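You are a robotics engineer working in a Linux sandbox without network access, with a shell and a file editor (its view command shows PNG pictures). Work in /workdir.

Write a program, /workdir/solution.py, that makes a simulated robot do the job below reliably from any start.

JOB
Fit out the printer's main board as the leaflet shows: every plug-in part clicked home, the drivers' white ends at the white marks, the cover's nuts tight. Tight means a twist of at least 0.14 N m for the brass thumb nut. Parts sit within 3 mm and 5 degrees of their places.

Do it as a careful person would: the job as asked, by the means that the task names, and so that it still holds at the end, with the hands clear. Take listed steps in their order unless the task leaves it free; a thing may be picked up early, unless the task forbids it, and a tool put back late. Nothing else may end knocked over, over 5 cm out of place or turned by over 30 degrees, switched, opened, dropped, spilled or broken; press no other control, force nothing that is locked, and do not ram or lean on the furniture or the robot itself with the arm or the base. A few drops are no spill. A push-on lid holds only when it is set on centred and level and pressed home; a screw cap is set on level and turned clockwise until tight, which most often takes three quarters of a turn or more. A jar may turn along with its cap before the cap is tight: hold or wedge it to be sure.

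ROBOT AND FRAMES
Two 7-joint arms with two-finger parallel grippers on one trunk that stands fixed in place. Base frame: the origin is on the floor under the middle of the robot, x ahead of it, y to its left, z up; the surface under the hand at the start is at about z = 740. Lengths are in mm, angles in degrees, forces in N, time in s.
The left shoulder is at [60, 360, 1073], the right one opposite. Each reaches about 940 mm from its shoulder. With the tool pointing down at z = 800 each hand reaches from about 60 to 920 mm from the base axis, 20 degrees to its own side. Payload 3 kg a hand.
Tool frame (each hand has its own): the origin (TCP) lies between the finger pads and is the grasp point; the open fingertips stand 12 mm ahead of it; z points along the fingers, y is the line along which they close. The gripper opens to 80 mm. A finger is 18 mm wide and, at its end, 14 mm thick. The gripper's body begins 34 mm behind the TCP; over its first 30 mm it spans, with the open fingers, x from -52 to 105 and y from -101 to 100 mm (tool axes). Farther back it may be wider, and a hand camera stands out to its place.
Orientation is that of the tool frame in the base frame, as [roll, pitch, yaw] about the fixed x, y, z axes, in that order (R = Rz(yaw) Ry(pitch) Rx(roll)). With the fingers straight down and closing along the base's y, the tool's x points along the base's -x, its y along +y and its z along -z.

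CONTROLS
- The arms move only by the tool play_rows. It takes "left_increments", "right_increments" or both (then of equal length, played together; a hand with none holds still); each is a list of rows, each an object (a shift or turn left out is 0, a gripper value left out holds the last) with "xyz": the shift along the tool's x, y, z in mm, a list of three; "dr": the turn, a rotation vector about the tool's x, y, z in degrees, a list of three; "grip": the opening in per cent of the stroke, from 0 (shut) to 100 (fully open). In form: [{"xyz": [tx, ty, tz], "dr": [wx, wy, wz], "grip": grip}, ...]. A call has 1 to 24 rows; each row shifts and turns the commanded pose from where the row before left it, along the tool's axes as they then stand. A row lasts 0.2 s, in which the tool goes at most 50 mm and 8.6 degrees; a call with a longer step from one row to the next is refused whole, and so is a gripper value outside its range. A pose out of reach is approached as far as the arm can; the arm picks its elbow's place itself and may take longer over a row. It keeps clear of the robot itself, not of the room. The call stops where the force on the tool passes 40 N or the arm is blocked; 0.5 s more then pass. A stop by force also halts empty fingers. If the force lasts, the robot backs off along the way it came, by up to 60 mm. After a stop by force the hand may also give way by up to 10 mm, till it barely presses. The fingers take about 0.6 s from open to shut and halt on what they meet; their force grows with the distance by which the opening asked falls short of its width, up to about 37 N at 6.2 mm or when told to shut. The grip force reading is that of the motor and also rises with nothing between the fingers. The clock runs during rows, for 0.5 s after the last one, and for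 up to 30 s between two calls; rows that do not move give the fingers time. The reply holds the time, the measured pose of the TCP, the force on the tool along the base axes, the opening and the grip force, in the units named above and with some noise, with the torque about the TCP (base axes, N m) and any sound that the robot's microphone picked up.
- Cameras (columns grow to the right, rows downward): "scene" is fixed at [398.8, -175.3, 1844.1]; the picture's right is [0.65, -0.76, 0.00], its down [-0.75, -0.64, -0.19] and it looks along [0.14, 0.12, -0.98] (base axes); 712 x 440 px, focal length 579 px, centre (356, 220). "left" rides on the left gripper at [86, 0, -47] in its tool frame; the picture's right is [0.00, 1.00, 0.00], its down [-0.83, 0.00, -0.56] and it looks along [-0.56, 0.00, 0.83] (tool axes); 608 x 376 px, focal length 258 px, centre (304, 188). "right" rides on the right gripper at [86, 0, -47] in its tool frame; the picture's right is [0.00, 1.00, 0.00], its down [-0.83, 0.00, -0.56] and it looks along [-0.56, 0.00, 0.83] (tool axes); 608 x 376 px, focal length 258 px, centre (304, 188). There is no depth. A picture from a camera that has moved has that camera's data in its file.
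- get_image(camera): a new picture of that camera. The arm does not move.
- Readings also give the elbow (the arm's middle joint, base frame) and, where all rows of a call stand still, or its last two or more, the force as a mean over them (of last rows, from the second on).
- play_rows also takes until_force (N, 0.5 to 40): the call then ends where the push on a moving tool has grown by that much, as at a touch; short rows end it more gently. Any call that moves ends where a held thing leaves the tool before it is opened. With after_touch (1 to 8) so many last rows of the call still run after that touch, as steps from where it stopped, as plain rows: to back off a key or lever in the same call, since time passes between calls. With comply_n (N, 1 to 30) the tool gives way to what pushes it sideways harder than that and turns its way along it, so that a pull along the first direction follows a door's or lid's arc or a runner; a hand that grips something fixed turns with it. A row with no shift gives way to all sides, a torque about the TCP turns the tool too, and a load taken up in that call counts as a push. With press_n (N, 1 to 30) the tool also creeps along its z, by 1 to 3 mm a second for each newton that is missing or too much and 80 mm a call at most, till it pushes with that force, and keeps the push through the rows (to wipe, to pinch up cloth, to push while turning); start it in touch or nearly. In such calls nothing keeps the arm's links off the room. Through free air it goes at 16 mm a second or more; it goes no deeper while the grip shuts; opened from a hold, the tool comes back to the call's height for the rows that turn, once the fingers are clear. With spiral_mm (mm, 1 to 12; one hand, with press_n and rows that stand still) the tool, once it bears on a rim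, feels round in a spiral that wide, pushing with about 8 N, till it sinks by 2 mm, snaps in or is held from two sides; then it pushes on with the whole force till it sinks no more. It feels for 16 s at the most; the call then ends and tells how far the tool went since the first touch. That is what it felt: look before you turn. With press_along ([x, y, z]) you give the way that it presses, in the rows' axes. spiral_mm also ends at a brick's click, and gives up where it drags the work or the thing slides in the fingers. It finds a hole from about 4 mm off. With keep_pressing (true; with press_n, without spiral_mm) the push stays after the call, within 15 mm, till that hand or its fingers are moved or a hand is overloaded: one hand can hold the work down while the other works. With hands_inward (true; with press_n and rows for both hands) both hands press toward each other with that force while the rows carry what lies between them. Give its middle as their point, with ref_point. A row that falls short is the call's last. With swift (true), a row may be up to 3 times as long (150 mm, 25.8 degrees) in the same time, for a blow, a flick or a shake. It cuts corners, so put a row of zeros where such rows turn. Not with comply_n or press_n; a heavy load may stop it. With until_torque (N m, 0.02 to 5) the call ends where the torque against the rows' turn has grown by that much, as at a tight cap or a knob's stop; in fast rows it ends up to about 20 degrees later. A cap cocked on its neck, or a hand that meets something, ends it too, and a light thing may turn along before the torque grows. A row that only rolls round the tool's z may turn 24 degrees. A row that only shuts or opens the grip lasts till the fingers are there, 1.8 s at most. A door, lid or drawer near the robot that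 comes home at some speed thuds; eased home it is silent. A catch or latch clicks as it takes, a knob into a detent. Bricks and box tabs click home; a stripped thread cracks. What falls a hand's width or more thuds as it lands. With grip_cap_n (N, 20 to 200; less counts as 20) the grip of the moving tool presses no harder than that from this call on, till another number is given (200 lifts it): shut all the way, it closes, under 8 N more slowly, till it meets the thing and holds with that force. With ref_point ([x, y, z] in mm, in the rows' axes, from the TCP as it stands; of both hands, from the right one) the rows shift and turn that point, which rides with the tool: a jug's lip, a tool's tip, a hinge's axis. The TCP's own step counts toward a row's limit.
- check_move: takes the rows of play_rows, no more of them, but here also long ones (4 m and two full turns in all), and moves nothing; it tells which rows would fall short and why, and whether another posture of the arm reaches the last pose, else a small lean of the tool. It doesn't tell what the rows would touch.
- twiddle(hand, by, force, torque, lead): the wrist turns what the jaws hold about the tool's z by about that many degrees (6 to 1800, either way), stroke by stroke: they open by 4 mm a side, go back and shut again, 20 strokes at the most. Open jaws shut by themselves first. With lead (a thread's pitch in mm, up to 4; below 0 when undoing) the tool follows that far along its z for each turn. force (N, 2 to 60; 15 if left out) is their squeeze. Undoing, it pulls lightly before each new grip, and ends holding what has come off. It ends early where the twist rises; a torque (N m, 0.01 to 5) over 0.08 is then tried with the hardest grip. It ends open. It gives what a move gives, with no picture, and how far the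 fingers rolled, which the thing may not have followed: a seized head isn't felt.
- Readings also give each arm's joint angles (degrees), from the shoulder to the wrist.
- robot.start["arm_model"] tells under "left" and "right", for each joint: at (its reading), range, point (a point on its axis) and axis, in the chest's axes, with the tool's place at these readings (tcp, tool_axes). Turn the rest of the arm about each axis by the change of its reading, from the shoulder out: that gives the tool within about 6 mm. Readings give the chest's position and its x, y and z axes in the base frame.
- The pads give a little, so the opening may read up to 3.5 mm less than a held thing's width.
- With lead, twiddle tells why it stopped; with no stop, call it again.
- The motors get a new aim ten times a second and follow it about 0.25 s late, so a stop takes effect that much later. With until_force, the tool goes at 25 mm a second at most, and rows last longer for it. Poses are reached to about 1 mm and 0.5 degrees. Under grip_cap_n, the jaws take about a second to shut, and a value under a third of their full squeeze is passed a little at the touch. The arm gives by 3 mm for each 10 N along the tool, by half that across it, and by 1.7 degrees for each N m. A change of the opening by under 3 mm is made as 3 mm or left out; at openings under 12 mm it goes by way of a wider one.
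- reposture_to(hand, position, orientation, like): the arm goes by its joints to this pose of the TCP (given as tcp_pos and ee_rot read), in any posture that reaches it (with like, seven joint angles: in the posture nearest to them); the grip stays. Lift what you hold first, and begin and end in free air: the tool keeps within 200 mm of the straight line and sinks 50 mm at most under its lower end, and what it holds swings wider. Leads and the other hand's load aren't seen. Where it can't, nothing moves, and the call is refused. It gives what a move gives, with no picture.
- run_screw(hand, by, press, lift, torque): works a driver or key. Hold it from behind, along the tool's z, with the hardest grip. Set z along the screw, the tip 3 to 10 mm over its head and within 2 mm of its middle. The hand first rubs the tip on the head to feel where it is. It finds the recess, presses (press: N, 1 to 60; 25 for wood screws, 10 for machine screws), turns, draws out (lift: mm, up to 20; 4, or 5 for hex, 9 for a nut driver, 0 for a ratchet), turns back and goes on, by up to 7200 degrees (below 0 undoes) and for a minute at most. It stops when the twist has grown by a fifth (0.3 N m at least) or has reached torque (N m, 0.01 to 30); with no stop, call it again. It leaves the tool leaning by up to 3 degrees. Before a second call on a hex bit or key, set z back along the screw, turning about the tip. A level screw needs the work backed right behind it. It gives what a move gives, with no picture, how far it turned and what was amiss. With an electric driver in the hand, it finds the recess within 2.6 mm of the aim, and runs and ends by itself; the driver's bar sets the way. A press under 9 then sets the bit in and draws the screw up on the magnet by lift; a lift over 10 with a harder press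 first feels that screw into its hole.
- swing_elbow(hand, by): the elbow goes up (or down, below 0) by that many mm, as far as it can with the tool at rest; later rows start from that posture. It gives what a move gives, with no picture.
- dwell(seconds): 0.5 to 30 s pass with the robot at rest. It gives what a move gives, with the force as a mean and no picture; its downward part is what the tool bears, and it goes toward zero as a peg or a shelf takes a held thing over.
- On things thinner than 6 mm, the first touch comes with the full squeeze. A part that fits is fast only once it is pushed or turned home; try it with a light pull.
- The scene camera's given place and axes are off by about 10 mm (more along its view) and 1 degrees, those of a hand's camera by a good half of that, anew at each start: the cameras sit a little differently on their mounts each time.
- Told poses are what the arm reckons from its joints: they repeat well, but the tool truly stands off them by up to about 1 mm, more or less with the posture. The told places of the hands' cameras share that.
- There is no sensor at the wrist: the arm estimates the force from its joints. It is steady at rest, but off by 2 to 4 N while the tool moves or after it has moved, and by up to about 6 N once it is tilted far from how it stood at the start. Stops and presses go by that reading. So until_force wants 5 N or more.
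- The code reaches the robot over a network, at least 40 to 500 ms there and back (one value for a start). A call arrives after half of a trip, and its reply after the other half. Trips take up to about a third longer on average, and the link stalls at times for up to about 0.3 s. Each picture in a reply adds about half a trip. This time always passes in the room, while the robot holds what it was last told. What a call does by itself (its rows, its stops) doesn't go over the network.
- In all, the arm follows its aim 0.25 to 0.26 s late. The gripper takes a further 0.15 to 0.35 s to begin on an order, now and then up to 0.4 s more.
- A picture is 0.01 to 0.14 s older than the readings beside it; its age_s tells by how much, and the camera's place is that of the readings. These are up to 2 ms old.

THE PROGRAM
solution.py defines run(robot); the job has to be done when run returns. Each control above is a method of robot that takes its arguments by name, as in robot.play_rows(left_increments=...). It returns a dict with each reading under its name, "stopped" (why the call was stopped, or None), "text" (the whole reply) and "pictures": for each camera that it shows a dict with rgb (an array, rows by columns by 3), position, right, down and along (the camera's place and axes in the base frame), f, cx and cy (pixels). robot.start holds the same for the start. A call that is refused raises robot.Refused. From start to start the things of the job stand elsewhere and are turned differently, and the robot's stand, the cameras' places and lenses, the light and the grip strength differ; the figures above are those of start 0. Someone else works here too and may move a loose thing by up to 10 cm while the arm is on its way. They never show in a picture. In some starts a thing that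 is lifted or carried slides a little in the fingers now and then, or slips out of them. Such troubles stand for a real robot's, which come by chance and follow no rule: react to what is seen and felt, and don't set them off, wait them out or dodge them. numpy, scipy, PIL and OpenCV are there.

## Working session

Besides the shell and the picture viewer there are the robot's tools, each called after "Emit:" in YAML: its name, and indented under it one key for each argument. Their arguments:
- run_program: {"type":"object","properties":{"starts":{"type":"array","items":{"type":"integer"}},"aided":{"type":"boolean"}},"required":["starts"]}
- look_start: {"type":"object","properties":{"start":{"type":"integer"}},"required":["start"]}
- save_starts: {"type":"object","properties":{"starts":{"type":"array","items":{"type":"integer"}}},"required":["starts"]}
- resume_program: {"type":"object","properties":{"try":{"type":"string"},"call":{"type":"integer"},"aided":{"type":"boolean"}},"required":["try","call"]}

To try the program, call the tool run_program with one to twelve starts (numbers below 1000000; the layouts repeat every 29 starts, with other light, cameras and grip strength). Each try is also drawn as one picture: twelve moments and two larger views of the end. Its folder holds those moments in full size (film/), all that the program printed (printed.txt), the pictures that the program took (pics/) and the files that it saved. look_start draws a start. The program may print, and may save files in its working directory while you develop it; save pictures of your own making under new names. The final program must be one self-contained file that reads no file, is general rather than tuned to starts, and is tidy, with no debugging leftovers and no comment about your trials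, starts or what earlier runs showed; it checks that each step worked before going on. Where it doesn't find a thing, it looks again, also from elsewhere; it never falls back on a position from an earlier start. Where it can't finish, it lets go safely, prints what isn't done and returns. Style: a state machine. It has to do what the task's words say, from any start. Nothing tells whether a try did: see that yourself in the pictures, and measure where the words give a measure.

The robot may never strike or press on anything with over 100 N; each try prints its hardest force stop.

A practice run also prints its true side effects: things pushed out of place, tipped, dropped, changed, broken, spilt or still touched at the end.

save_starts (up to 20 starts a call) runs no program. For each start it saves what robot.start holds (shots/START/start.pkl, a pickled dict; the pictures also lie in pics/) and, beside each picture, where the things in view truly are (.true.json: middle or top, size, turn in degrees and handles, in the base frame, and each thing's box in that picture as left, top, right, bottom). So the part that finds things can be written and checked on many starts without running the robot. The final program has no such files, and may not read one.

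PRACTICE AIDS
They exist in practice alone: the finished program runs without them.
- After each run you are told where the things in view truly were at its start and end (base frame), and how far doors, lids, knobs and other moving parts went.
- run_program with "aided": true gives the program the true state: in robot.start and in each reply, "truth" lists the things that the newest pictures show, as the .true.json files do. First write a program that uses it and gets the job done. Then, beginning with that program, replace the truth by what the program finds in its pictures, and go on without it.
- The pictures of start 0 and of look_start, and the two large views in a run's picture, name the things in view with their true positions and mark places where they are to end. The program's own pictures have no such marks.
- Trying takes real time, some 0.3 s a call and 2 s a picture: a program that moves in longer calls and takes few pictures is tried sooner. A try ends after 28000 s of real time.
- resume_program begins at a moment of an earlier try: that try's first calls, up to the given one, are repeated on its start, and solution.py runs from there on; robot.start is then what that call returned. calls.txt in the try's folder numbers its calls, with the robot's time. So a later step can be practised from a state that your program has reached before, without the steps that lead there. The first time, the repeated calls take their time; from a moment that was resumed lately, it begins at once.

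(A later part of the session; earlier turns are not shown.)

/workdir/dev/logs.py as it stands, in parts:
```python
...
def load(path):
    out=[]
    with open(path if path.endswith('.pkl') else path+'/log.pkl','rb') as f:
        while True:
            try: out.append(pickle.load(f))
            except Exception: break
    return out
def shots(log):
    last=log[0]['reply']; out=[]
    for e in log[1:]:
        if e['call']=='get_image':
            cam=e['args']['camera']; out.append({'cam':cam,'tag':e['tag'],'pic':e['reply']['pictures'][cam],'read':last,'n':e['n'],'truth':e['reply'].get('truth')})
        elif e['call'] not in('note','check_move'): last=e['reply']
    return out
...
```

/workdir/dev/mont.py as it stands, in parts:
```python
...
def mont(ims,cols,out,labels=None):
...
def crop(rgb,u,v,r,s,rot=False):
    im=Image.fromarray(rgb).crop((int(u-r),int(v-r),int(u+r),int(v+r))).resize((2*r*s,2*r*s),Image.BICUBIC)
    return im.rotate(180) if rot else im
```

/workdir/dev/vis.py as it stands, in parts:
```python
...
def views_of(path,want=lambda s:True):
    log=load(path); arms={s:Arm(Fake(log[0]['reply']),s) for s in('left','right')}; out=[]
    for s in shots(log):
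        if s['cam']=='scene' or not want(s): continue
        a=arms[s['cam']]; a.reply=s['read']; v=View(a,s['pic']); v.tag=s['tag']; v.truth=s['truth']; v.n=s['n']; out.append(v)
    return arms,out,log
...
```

```bash
cd /workdir; cat src/b2_models.py src/b3_scene.py src/c_arm.py; cat dev/logwrap.py dev/collect1.py dev/logs.py dev/vis.py dev/mont.py
```

```text
# ---------------------------------------------------------------------------------------------
# The board and the parts
# ---------------------------------------------------------------------------------------------

BOARD_HEIGHT = 16.3
DRIVER_SOCKETS = [(20.0, y) for y in (56.0, 28.0, 0.0, -28.0, -56.0)]
TERMINAL_SOCKETS = [(-28.0, 52.0), (-28.0, 24.0)]
RED_SOCKET, BLUE_SOCKET, RELAY_SOCKET = (-28.0, -3.0), (-28.0, -22.0), (-28.0, -50.0)
POSTS = [(50.0, 75.0), (50.0, -75.0), (-50.0, 75.0), (-50.0, -75.0)]


def socket(place, x, y, wall, height, colour):
    return moved([box(x, y, (0, height), colour), box(x - 2 * wall, y - 2 * wall, (height, height + 0.1), ANY)], *place)


def board_shape():
    prisms = [box(136, 184, (-BOARD_HEIGHT, -8.3), GREEN), box(120, 170, (-1.6, 0), GREEN),
              box(24, 232, (-BOARD_HEIGHT, -12.3), GREEN)]
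    for place in DRIVER_SOCKETS:
        prisms += socket(place, 22.8, 17.6, 2.0, 7.0, DARK) + moved([box((1, 6), 16, (0, 0.1), PALE)], 0, place[1])
    for place in TERMINAL_SOCKETS:
        prisms += socket(place, 14, 19, 2.0, 9.0, GREEN)
    for place, colour in ((RED_SOCKET, RED), (BLUE_SOCKET, BLUE)):
        prisms += socket(place, 24.5, 10.5, 2.0, 9.2, colour) + moved([box(8, 14, (0, 0.1), colour)], -47, place[1])
    prisms += socket(RELAY_SOCKET, 24, 20, 2.0, 7.5, PALE)
    for place in POSTS:
        prisms += moved([cylinder(5, (0, 51), ANY, 8)], *place)
    return Shape(prisms, 3.0)


BOARD = board_shape()


# ---------------------------------------------------------------------------------------------
# Finding the board, and tuning the cameras on it
# ---------------------------------------------------------------------------------------------

TABLE_ABOUT = 740.0


def from_above(views, colour, corner, size, z, cell):
    """A map of one colour on a level plane: the mean over the views. Rows run along x, columns along y."""
    x, y = np.meshgrid(*(corner[k] + np.arange(0, size[k], cell) for k in (0, 1)), indexing="ij")
    points = np.stack([x, y, np.full_like(x, z)], -1)
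    total, seen = 0.0, 1e-3
    for view in views:
        pixels = view.pixels(points)
        total = total + view.sample(view.colours[..., colour] * view.clear, pixels)
        seen = seen + view.sample(view.clear, pixels)
    return total / seen, points


def find_board(views):
    """The rough pose of the board, or None."""
    green, points = from_above(views, GREEN, (300.0, -500.0), (700, 1000), TABLE_ABOUT + 8, 3.0)
    inner, outer = cv2.blur(green, (55, 45)), cv2.blur(green, (75, 65))
    middle = points[np.unravel_index(np.argmax(inner - outer), green.shape)] + UP * (BOARD_HEIGHT - 8)
    places = [shift(*middle) @ turn(z=yaw) for yaw in range(0, 360, 10)]
    _, share, place = best_place(BOARD, places, views, level_offsets(6, 6))
    _, share, place = best_place(BOARD, [turned(place, yaw) for yaw in range(-6, 7, 2)], views, level_offsets(4, 2))
    return place if share > 0.4 else None


def calibrate(arm, views, board):
    """Corrects the place of an arm's camera; returns the board's pose as this arm reckons it, and the fit."""
    rows, offsets = [], []
    for view in views:
        axes = view.camera[:3, :3].T * [[1], [1], [2]]
        offsets.append((climb(BOARD, board, [view], axes, (6, 6, 4, 4, 2, 2, 1, 1, 0.5)) - board)[:3, 3])
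        rows.append(np.c_[-view.camera[:3, :3], np.eye(3)])
    rows, offsets = np.concatenate(rows + [0.1 * np.eye(6)]), np.concatenate(offsets + [np.zeros(6)])
    rough = np.linalg.lstsq(rows, offsets, rcond=None)[0]
    mount, board = arm.mount @ shift(*rough[:3]), shift(*rough[3:]) @ board

    def where(view):
        return lambda values: (inverse(view.tool @ mount @ nudge(values[:6]))
                               @ board @ shift(*values[6:9]) @ turn(z=values[9]))

    values, share = fit_edges([(view, BOARD, where(view), view.clear) for view in views],
                              [5, 5, 5, 1, 1, 1, 5, 5, 5, 2], (5.0, 4.0, 3.0, 2.0, 2.0, 2.0))
    arm.mount = mount @ nudge(values[:6])
    return board @ shift(*values[6:9]) @ turn(z=values[9]), share


# ---------------------------------------------------------------------------------------------
# The arms
# ---------------------------------------------------------------------------------------------

STROKE = 80.0
UPPER_ARM, FOREARM, WRIST_OFFSET, HAND_LENGTH = 326.6, 392.8, 88.0, 210.4
FOREARM_CRANK = np.radians(12.1)
ROLL_RANGE = 164.0


class Arm:
    """One arm with its gripper and camera. It keeps track of the pose that it was last told."""

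    def __init__(self, robot, side):
        self.robot, self.side = robot, side
        self.outward = 1.0 if side == "left" else -1.0
        self.reply = robot.start
        self.aim = self.tool
        self.shoulder = np.array(robot.start["arm_model"][side]["point"][0]) + robot.start["chest position"]
        picture = robot.start["pictures"][side]
        axes = Rotation.from_matrix(np.array([picture["right"], picture["down"], picture["along"]]).T)
        self.mount = inverse(self.tool) @ pose(axes.as_matrix(), picture["position"])

    @property
    def tool(self):
        rotation = Rotation.from_euler("xyz", self.reply[self.side + "_ee_rot"], degrees=True)
        return pose(rotation.as_matrix(), self.reply[self.side + "_tcp_pos"])

    @property
    def gap(self):
        return self.reply[self.side + "_finger_gap"]

    @property
    def force(self):
        return np.array(self.reply[self.side + "_wrist_force"])

    def posture(self, tool):
        """The stretch from shoulder to wrist, the wrist's bend and its roll, with the elbow up."""
        along = tool[:3, 2]
        hinge = unit(np.cross(UP, tool[:3, 3] - self.shoulder))
        for _ in range(3):
            offset = unit(np.cross(along, hinge))
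            span = tool[:3, 3] - HAND_LENGTH * along - WRIST_OFFSET * offset - self.shoulder
            stretch = np.linalg.norm(span)
            cosine = np.clip((FOREARM ** 2 + stretch ** 2 - UPPER_ARM ** 2) / (2 * FOREARM * stretch), -1, 1)
            droop = np.arccos(cosine) - np.arcsin(span[2] / stretch) + FOREARM_CRANK
            forearm = unit(span * [1, 1, 0]) * np.cos(droop) - UP * np.sin(droop)
            hinge = np.cross(forearm, along) + 0.1 * hinge
            hinge = unit(hinge) * np.sign(hinge @ np.cross(UP, span))
        bend = np.degrees(np.arctan2(np.cross(forearm, along) @ hinge, forearm @ along))
        roll = np.degrees(np.arctan2(offset @ tool[:3, 1], -offset @ tool[:3, 0]))
        return stretch, bend, wrap(45.0 * self.outward - roll)

    def slack(self, tool):
        """How far a pose lies within the arm's reach; below zero it is not to be used."""
        stretch, bend, roll = self.posture(tool)
        return min(708.0 - stretch, stretch - 235.0, 3 * (bend + 12.0), 3 * (ROLL_RANGE - 14.0 - abs(roll)))

    def free_yaw(self, tool):
        """The tool's yaw, counted such that no way between two values passes the wrist's stop."""
        middle = heading(tool[:3, 3] - self.shoulder) - 45.0 * self.outward
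        return middle + wrap(yaw_of(tool) - middle)

    def rows_to(self, start, goal, step):
        yaws, pitches = (self.free_yaw(start), self.free_yaw(goal)), (pitch_of(start), pitch_of(goal))
        way = goal[:3, 3] - start[:3, 3]
        angle = np.hypot(yaws[1] - yaws[0], pitches[1] - pitches[0])
        count = int(max(1, np.ceil(np.linalg.norm(way) / step), np.ceil(angle / 7.5)))
        stations = [hand_pose(start[:3, 3] + way * k / count, np.interp(k, (0, count), yaws),
                              np.interp(k, (0, count), pitches)) for k in range(1, count)]
        stations = [start] + stations + [goal]
        changes = [inverse(one) @ other for one, other in zip(stations, stations[1:])]
        return [{"xyz": change[:3, 3].tolist(), "dr": rotation_vector(change).tolist()} for change in changes]

    def play(self, rows, **options):
        """Plays rows and tells whether they all ran."""
        self.reply = self.robot.play_rows(**{self.side + "_increments": rows}, **options)
        for row in rows:
            self.aim = self.aim @ nudge([*row.get("xyz", (0, 0, 0)), *row.get("dr", (0, 0, 0))])
        done = not self.reply["stopped"] and "out of reach" not in self.reply["text"]
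        error = inverse(self.aim) @ self.tool
        if not done or "press_n" in options or np.linalg.norm(error[:3, 3]) > 2.5:
            self.aim = self.tool
        return done

    def move(self, *goals, step=45.0, opening=None, **options):
        """Goes through the given poses, and sets the opening (mm) on the way."""
        rows = []
        for start, goal in zip((self.aim,) + goals, goals):
            rows += self.rows_to(start, goal, step)
        if opening is not None:
            rows[0]["grip"] = float(np.clip(100.0 * opening / STROKE, 0, 100))
        return all(self.play(rows[k:k + 24], **options) for k in range(0, len(rows), 24))

    def grip(self, opening):
        self.play([{"grip": float(np.clip(100.0 * opening / STROKE, 0, 100))}])

    def viewpoint(self, target, yaw, pitch, distance):
        """The tool pose that has a point in the middle of the picture, at a given distance."""
        sight = hand_pose((0, 0, 0), yaw, pitch) @ self.mount
        return hand_pose(np.asarray(target) - sight[:3, 3] - distance * sight[:3, 2], yaw, pitch)


# ======== development wrapper: logs calls and pictures ========
import pickle as _pickle, time as _time, os as _os
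class _Spy:
    def __init__(s, robot):
        s._r = robot; s.start = robot.start; s.Refused = robot.Refused; s.n = 0; s.last = robot.start; s.tag = ''
        s.f = open('log.pkl', 'wb')
        st = {k: v for k, v in robot.start.items() if k != 'pictures'}
        st['pictures'] = {c: {k: (np.array(v) if k == 'rgb' else v) for k, v in dict(p).items()} for c, p in robot.start['pictures'].items()}
        _pickle.dump({'call': 'start', 'reply': st}, s.f)
    def note(s, **k):
        _pickle.dump({'call': 'note', **k}, s.f); s.f.flush()
    def __getattr__(s, name):
        def call(**k):
            r = getattr(s._r, name)(**k); s.n += 1
            d = {a: b for a, b in r.items() if a != 'pictures'}
            if name == 'get_image':
                d['pictures'] = {c: {a: (np.array(b) if a == 'rgb' else b) for a, b in dict(p).items()} for c, p in r['pictures'].items()}
            _pickle.dump({'call': name, 'n': s.n, 'args': k, 'reply': d, 'tag': s.tag}, s.f); s.f.flush()
            return r
        return call
BOARDS={0: (628, -122), 1: (624, -116), 2: (624, -114), 3: (624, -116), 4: (672, 32), 5: (672, -66), 6: (628, -170), 7: (628, -116), 8: (626, -8), 9: (626, -16), 10: (618, -114), 11: (672, -166), 12: (620, -22), 13: (626, -18), 14: (630, -26), 15: (680, -78), 16: (678, -176), 17: (672, -62), 18: (626, -114), 19: (632, -116), 20: (616, -24), 21: (624, -116), 22: (628, -116), 23: (616, -14), 24: (628, -110), 25: (622, -82), 26: (628, -12), 27: (628, -160), 28: (680, -114)}
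def rough(st):
    S=2; acc=0
    j,i=np.meshgrid(np.arange(360),np.arange(200)); P=np.stack([850-S*i,300-S*j,0*i+752.],-1)
    for c in('left','right','scene'):
        p=st['pictures'][c]; q=(P-p['position'])@np.array([p['right'],p['down'],p['along']]).T
        uv=(q[...,:2]/q[...,2:]*p['f']+[p['cx'],p['cy']]).astype('f')
        im=cv2.remap(np.array(p['rgb']),uv[...,0],uv[...,1],1).astype(float)
        acc=acc+((im[...,1]>1.12*im[...,2]+2)&(im[...,1]>1.4*im[...,0]))*(.3 if c=='scene' else 1)
    m=cv2.boxFilter(acc,-1,(92,68))-.8*cv2.boxFilter(acc,-1,(112,88))
    v,u=np.unravel_index(m.argmax(),m.shape); return np.array([850-S*v,300-S*u,756.])
def run(robot):
    t0=_time.time()
    robot=_Spy(robot); rng=np.random.default_rng(1)
    arms={s:Arm(robot,s) for s in('left','right')}
    B=rough(robot.start); print(B)
    park={s:hand_pose([400,430*a.outward,1000]) for s,a in arms.items()}
    things=list(robot.start['truth'])
    def shot(a,tag): robot.tag=tag; r=robot.get_image(camera=a.side); robot.tag=''; return r
    def go(a,*T,**k):
        if not a.move(*T,**k): print('FAIL',a.side,T[-1][:3,3].round(),yaw_of(T[-1]),pitch_of(T[-1]),np.round(a.posture(T[-1])),a.reply['text'][-200:],a.reply[a.side+'_joint angles'])
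    go(arms['right'],park['right'])
    for s,a in arms.items():
        for x,y in((430,360),(630,360),(630,90),(430,90)):
            T=hand_pose((0,0,0),0,18); c=(T@a.mount)[:3,3]
            go(a,hand_pose(np.array([x,y*a.outward,1060])-c,0,18)); shot(a,'survey')
        n=0
        for yaw,pitch,dist in((0,0,190),(-45,30,190),(-45,-15,170),(-90,15,170),(-90,-15,170),(-135,0,190),(-165,0,190),(45,0,190),(0,30,200),(-70,0,150)):
            T=a.viewpoint(B+[-10,0,0],yaw*a.outward,pitch,dist)
            if a.slack(T)<0 or T[2,3]<825: print('skip',s,yaw,pitch,dist,T[:3,3].round(),np.round(a.posture(T))); continue
            go(a,at_height(a.aim,max(a.aim[2,3],880)),at_height(T,max(T[2,3],880)),T,opening=(80,30)[n%2]); shot(a,'cal'); n+=1
        go(a,at_height(a.aim,900))
        for t in things:
            c=np.array(t['centre'])
            if min(arms.values(),key=lambda b:apart(b.shoulder,c)) is not a: continue
            az=heading(c-a.shoulder); far=apart(a.shoulder,c)>700 or c[0]>B[0]+70
            T=a.viewpoint(c,az+(0 if far else rng.uniform(-60,60)),0,170)
            T=at_height(T,max(T[2,3],835))
            go(a,at_height(a.aim,880),at_height(T,880),T,opening=36 if 'cover' not in t['name'] else 56); shot(a,'look '+t['name'])
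            if far and 'cover' not in t['name']: continue
            for yaw in (t['yaw'],t['yaw']+180):
                T=hand_pose([c[0],c[1],max(t['foot_top_z'][1]+45,800)],yaw)
                if a.slack(T)>0 and (abs(c[0]-B[0])>100 or abs(c[1]-B[1])>120):
                    go(a,at_height(T,860),T); shot(a,'pre '+t['name']); break
        go(a,at_height(a.aim,900),park[s],opening=80)
    print('real',_time.time()-t0)
import pickle,sys,glob,numpy as np
sys.path.insert(0,'/workdir/dev')
from mont import *
np.set_printoptions(suppress=True,linewidth=200,precision=2)
def load(path):
    out=[]
    with open(path if path.endswith('.pkl') else path+'/log.pkl','rb') as f:
        while True:
            try: out.append(pickle.load(f))
            except Exception: break
    return out
def shots(log):
    last=log[0]['reply']; out=[]
    for e in log[1:]:
        if e['call']=='get_image':
            cam=e['args']['camera']; out.append({'cam':cam,'tag':e['tag'],'pic':e['reply']['pictures'][cam],'read':last,'n':e['n'],'truth':e['reply'].get('truth')})
        elif e['call'] not in('note','check_move'): last=e['reply']
    return out
class Fake:
    def __init__(s,start): s.start=start
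import sys,time; sys.path.insert(0,'/workdir/dev')
from logs import *
exec(''.join(open('/workdir/src/'+f).read() for f in sorted(__import__('os').listdir('/workdir/src')) if f.endswith('.py')))
def views_of(path,want=lambda s:True):
    log=load(path); arms={s:Arm(Fake(log[0]['reply']),s) for s in('left','right')}; out=[]
    for s in shots(log):
        if s['cam']=='scene' or not want(s): continue
        a=arms[s['cam']]; a.reply=s['read']; v=View(a,s['pic']); v.tag=s['tag']; v.truth=s['truth']; v.n=s['n']; out.append(v)
    return arms,out,log
PAL=np.array([[255,0,0],[255,130,0],[255,255,0],[0,200,0],[0,60,255],[255,255,255],[90,0,90]],float)
def classes(v):
    c=v.colours; im=np.clip(c@PAL+(1-c.sum(-1,keepdims=True).clip(0,1))*60,0,255)*(0.4+.6*v.clear[...,None]); return im.astype('uint8')
def overlay(v,items,s=3,box=None,gamma=.8):
    """items: (shape, place)"""
    if box is None:
        px=np.concatenate([v.pixels(apply(p,sh.corners)) for sh,p in items]); lo=px.min(0)-8; hi=px.max(0)+8; box=[int(lo[0]),int(lo[1]),int(hi[0]),int(hi[1])]
    im=Image.fromarray((255*(v.rgb/255)**gamma).astype('uint8')).crop(box).resize(((box[2]-box[0])*s,(box[3]-box[1])*s),Image.BICUBIC); d=ImageDraw.Draw(im)
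    for sh,p in items:
        pts,_=sh.edges_from(apply(inverse(p),v.camera[:3,3]))
        for u,w in (v.pixels(apply(p,pts))+.5-box[:2])*s: d.ellipse([u-1,w-1,u+.5,w+.5],fill=(255,0,255))
    return im
import sys,pickle,numpy as np
from PIL import Image, ImageDraw
def mont(ims,cols,out,labels=None):
    ims=[Image.fromarray(i) if isinstance(i,np.ndarray) else i for i in ims]
    w=max(i.width for i in ims);h=max(i.height for i in ims)
    W=Image.new('RGB',(w*min(cols,len(ims)),h*((len(ims)+cols-1)//cols)))
    d=ImageDraw.Draw(W)
    for k,i in enumerate(ims):
        W.paste(i,((k%cols)*w,(k//cols)*h))
        if labels: d.text(((k%cols)*w+2,(k//cols)*h+2),str(labels[k]),fill=(255,255,0))
    W.save(out)
def crop(rgb,u,v,r,s,rot=False):
    im=Image.fromarray(rgb).crop((int(u-r),int(v-r),int(u+r),int(v+r))).resize((2*r*s,2*r*s),Image.BICUBIC)
    return im.rotate(180) if rot else im
```

```bash
cd /workdir; cat tmp/cal.py tmp/crops.py tmp/lay.py; python - <<'E'
import sys; sys.path.insert(0,'dev')
from logs import *
log=load('runs/014_start0')
for t in log[0]['reply']['truth']: print(t)
print([k for k in log[0]['reply']])
for s in shots(log): print(s['n'],s['cam'],s['tag'],end=' | ')
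E
```

```text
import sys; sys.path.insert(0,'dev')
from vis import *
res={}
for st in [0,2,4,6,7,13,16,20,22,23,25,27]:
    arms,V,log=views_of(f'runs/014_start{st}',lambda s:s['tag'] in('survey','cal'))
    t=time.time(); B=find_board([v for v in V if v.tag=='survey']); t1=time.time()-t
    for s,a in arms.items():
        m0=a.mount; t=time.time()
        b,share=calibrate(a,[v for v in V if v.tag=='cal' and v.arm is a],B)
        d=inverse(m0)@a.mount; res[st,s]=(a.mount,b)
        print(st,s[0],B[:3,3].round(),b[:3,3],round(heading(b[:3,0]),2),'share %.2f'%share,d[:3,3],rotation_vector(d),'%.1f %.1f'%(t1,time.time()-t))
    if st==0:
        C=[v for v in V if v.tag=='cal']
        mont([overlay(v,[(BOARD,res[st,v.arm.side][1])],2,(80,0,530,330)) for v in C[0:3]+C[-5:-2]],2,'tmp/m.png')
pickle.dump(res,open('tmp/cal.pkl','wb'))
import sys; sys.path.insert(0,'dev')
from logs import *
names=['motor driver','blue fuse','red fuse','spacer sleeve','brass thumb nut','yellow relay','terminal block']
rows=[]
for st in [0,2,4,6,7,13,16,20,22,23,25,27]:
    S=shots(load(f'runs/014_start{st}')); row=[]
    for n in names:
        c=[s for s in S if s['tag']=='look '+n][-1]
        row.append(crop(c['pic']['rgb'],304,188,32,2))
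        c=([s for s in S if s['tag']=='pre '+n] or [c])[0]
        row.append(crop(c['pic']['rgb'],304,215 if c['tag'][0]=='p' else 188,32,2))
    rows+=row
    print(st,[np.median(s['pic']['rgb'][20:150,200:400].reshape(-1,3),0).astype(int).tolist() for s in S if s['tag']=='survey'][::4],[np.median(s['pic']['rgb'][20:250].reshape(-1,3),0).astype(int).tolist() for s in S if s['tag'][:3]=='pre'][:3])
mont(rows,14,'tmp/m.png')
import sys,json; sys.path.insert(0,'dev')
from vis0 import *; from mont import *
ims=[]
for s in range(29):
    st=pickle.load(open(f'shots/{s}/start.pkl','rb'))
    S=2.5
    o=[Cam({**st['pictures'][c],'rgb':np.array(st['pictures'][c]['rgb'])}).rect([1100,650,740],[0,-S,0],[-S,0,0],600,350) for c in('left','right')]
    im=np.ascontiguousarray(np.concatenate([o[0][:,:290],o[1][:,290:]],1))
    for x in range(300,1101,100): cv2.line(im,(0,int((1100-x)/S)),(10,int((1100-x)/S)),(255,255,0)); cv2.putText(im,str(x),(12,int((1100-x)/S)+4),0,.35,(255,255,0))
    for y in range(-800,601,200): cv2.putText(im,'|'+str(y),(int((650-y)/S),345),0,.35,(255,255,0))
    ims.append(im)
mont(ims[:15],3,'tmp/m.png',list(range(15))); mont(ims[15:],3,'tmp/m2.png',list(range(15,29)))
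st=pickle.load(open(f'shots/0/start.pkl','rb')); print(json.dumps(st['arm_model'])[:2500]); print(st.keys())
{'name': 'spacer sleeve', 'centre': [739.0, -41.0, 760.0], 'size': [12.0, 12.0, 40.0], 'yaw': -103.0, 'tilt': 0, 'foot_top_z': [740.0, 780.0]}
{'name': 'spacer sleeve', 'centre': [814.0, 14.0, 760.0], 'size': [12.0, 12.0, 40.0], 'yaw': -5.0, 'tilt': 0, 'foot_top_z': [740.0, 780.0]}
{'name': 'spacer sleeve', 'centre': [444.0, -50.0, 760.0], 'size': [12.0, 12.0, 40.0], 'yaw': 152.0, 'tilt': 0, 'foot_top_z': [740.0, 780.0]}
{'name': 'spacer sleeve', 'centre': [517.0, -114.0, 760.0], 'size': [12.0, 12.0, 40.0], 'yaw': -98.0, 'tilt': 0, 'foot_top_z': [740.0, 780.0]}
{'name': 'fan cover', 'centre': [710.0, -392.0, 752.0], 'size': [170.0, 120.0, 24.0], 'yaw': 63.0, 'tilt': 0, 'foot_top_z': [740.0, 764.0]}
{'name': 'motor driver', 'centre': [375.0, 191.0, 751.0], 'size': [15.0, 20.0, 22.0], 'yaw': 35.0, 'tilt': 0, 'foot_top_z': [740.0, 762.0]}
{'name': 'motor driver', 'centre': [648.0, 139.0, 751.0], 'size': [15.0, 20.0, 22.0], 'yaw': -103.0, 'tilt': 0, 'foot_top_z': [740.0, 762.0]}
{'name': 'motor driver', 'centre': [644.0, 84.0, 751.0], 'size': [15.0, 20.0, 22.0], 'yaw': 100.0, 'tilt': 0, 'foot_top_z': [740.0, 762.0]}
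{'name': 'motor driver', 'centre': [484.0, -19.0, 751.0], 'size': [15.0, 20.0, 22.0], 'yaw': 89.0, 'tilt': 0, 'foot_top_z': [740.0, 762.0]}
{'name': 'motor driver', 'centre': [519.0, -65.0, 751.0], 'size': [15.0, 20.0, 22.0], 'yaw': 22.0, 'tilt': 0, 'foot_top_z': [740.0, 762.0]}
{'name': 'terminal block', 'centre': [519.0, -426.0, 751.0], 'size': [16.0, 12.0, 23.0], 'yaw': 171.0, 'tilt': 0, 'foot_top_z': [740.0, 763.0]}
{'name': 'terminal block', 'centre': [561.0, -252.0, 751.0], 'size': [16.0, 12.0, 23.0], 'yaw': 0.0, 'tilt': 0, 'foot_top_z': [740.0, 763.0]}
{'name': 'red fuse', 'centre': [513.0, 241.0, 743.0], 'size': [5.0, 19.0, 20.0], 'yaw': 0.0, 'tilt': 90, 'foot_top_z': [740.0, 745.0]}
{'name': 'blue fuse', 'centre': [787.0, -88.0, 743.0], 'size': [5.0, 19.0, 20.0], 'yaw': -93.0, 'tilt': 90, 'foot_top_z': [740.0, 745.0]}
{'name': 'yellow relay', 'centre': [481.0, -138.0, 753.0], 'size': [17.0, 21.0, 26.0], 'yaw': 2.0, 'tilt': 0, 'foot_top_z': [740.0, 766.0]}
{'name': 'brass thumb nut', 'centre': [512.0, 133.0, 748.0], 'size': [19.0, 19.0, 16.0], 'yaw': 129.0, 'tilt': 0, 'foot_top_z': [740.0, 756.0]}
['stopped', 'text', 't', 'left_tcp_pos', 'left_ee_rot', 'left_wrist_force', 'left_torque', 'left_finger_gap', 'left_gripper_force', 'left_joint angles', 'left_elbow', 'right_tcp_pos', 'right_ee_rot', 'right_wrist_force', 'right_torque', 'right_finger_gap', 'right_gripper_force', 'right_joint angles', 'right_elbow', 'chest position', 'chest axes', 'truth', 'arm_model', 'pictures']
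3 left survey | 5 left survey | 7 left survey | 9 left survey | 11 left cal | 13 left cal | 15 left cal | 17 left cal | 19 left cal | 21 left cal | 24 left cal | 26 left cal | 29 left look spacer sleeve | 31 left look motor driver | 33 left pre motor driver | 35 left look motor driver | 37 left pre motor driver | 39 left look motor driver | 41 left pre motor driver | 43 left look red fuse | 45 left pre red fuse | 47 left look brass thumb nut | 49 left pre brass thumb nut | 52 right survey | 54 right survey | 56 right survey | 58 right survey | 60 right cal | 62 right cal | 64 right cal | 66 right cal | 68 right cal | 70 right cal | 72 right cal | 75 right cal | 77 right cal | 79 right cal | 82 right look spacer sleeve | 84 right look spacer sleeve | 86 right pre spacer sleeve | 88 right look spacer sleeve | 90 right pre spacer sleeve | 92 right look fan cover | 94 right pre fan cover | 96 right look motor driver | 98 right pre motor driver | 100 right look motor driver | 102 right pre motor driver | 104 right look terminal block | 107 right pre terminal block | 109 right look terminal block | 111 right pre terminal block | 113 right look blue fuse | 115 right look yellow relay | 117 right pre yellow relay | 
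```

View /workdir/start0/pics/000_scene.png

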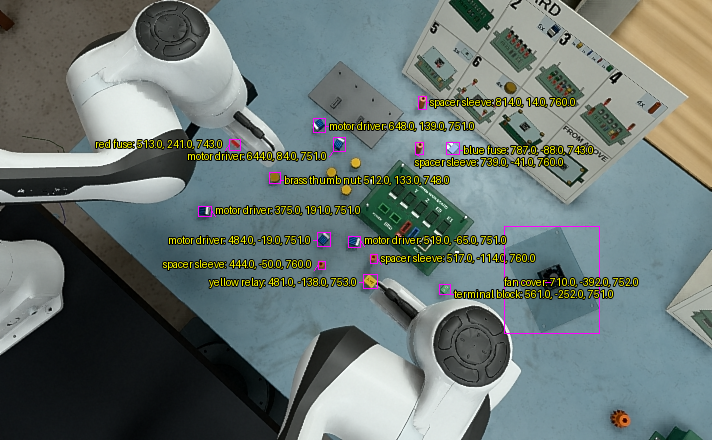

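```bash
cd /workdir; cat > tmp/crops2.py <<'E'
import sys; sys.path.insert(0,'dev')
from logs import *
names=['motor driver','terminal block','yellow relay','red fuse','blue fuse','brass thumb nut','spacer sleeve']
rows=[]
for n in names:
    row=[]
    for st in [0,2,4,6,7,13,16,20,22,23,25,27]:
        S=shots(load(f'runs/014_start{st}'))
        c=[s for s in S if s['tag']=='pre '+n]
        if c: row.append(crop(c[0]['pic']['rgb'],304,205,44,3))
        if len(row)==7: break
    rows+=row+[np.zeros((10,10,3),'uint8')]*(7-len(row))
mont(rows,7,'tmp/m.png')
E
python tmp/crops2.py
```

```text
(no output)
```

View /workdir/tmp/m.png

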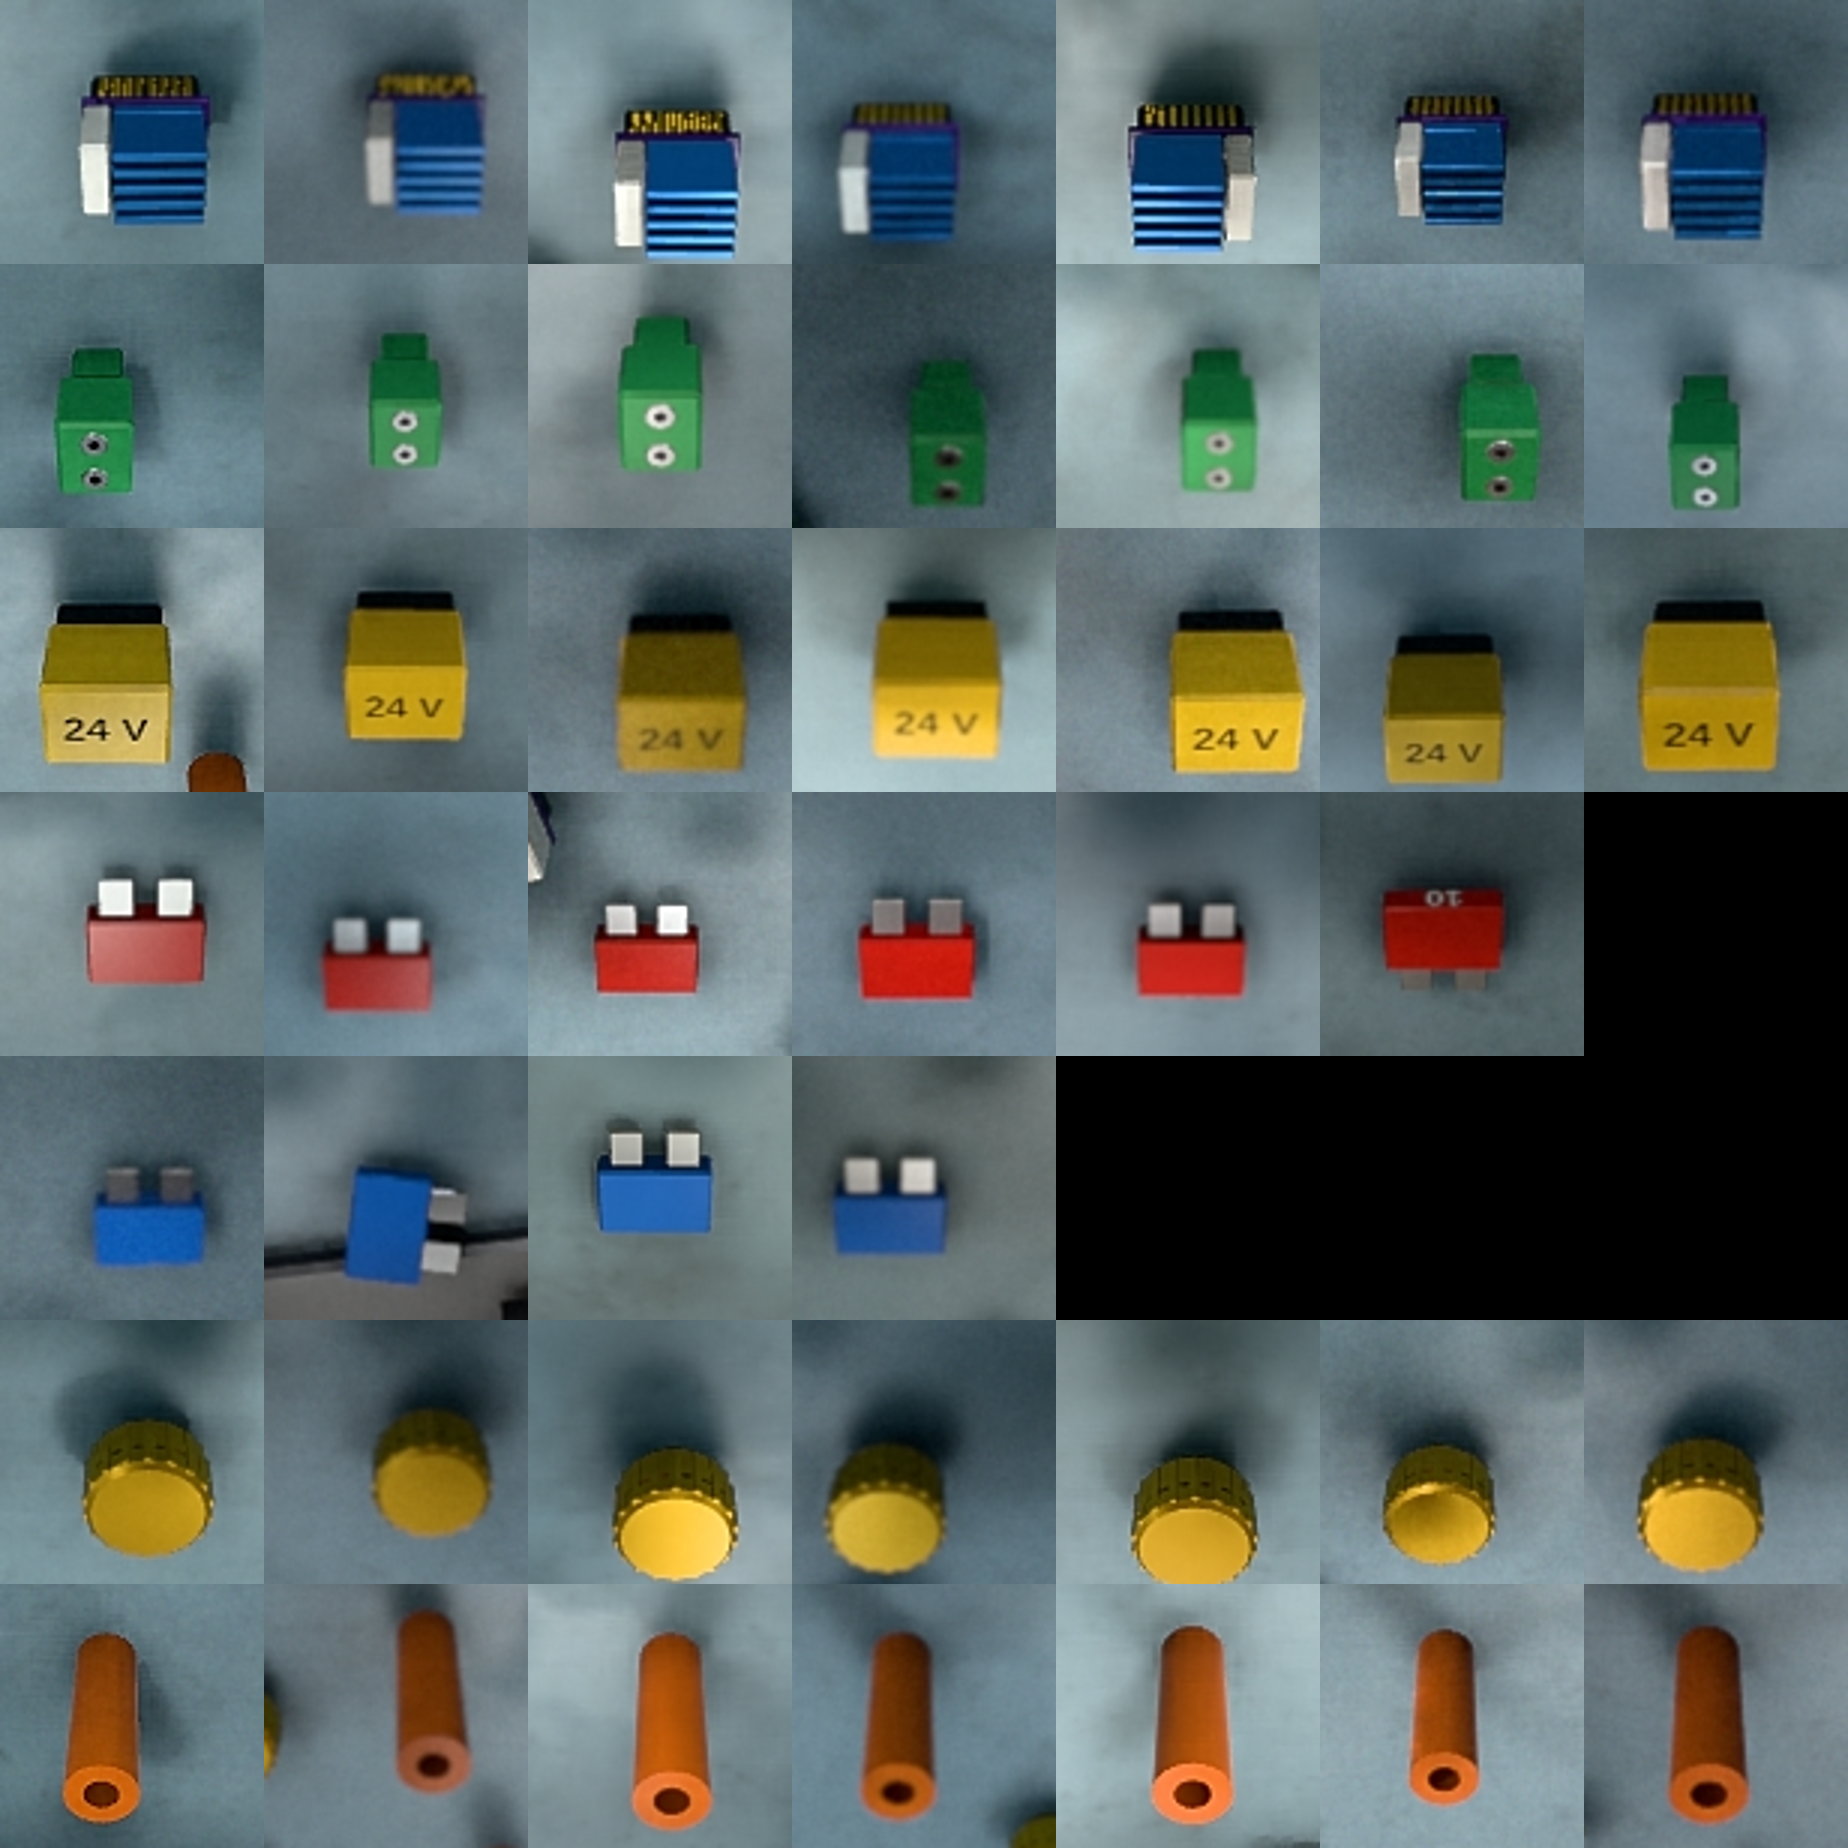

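```bash
cd /workdir; cat > tmp/ov.py <<'E'
import sys; sys.path.insert(0,'dev')
from vis import *
res=pickle.load(open('tmp/cal.pkl','rb'))
st=0
arms,V,log=views_of(f'runs/014_start{st}',lambda s:s['tag']=='cal')
for s,a in arms.items(): a.mount=res[st,s][0]
v=V[-1]; v2=V[2]
def plain(v,box,s): return Image.fromarray((255*(v.rgb/255)**.75).astype('uint8')).crop(box).resize(((box[2]-box[0])*s,(box[3]-box[1])*s),Image.BICUBIC)
mont([plain(v,(110,0,500,300),4)],1,'tmp/m.png')
E
python tmp/ov.py
```

```text
(no output)
```

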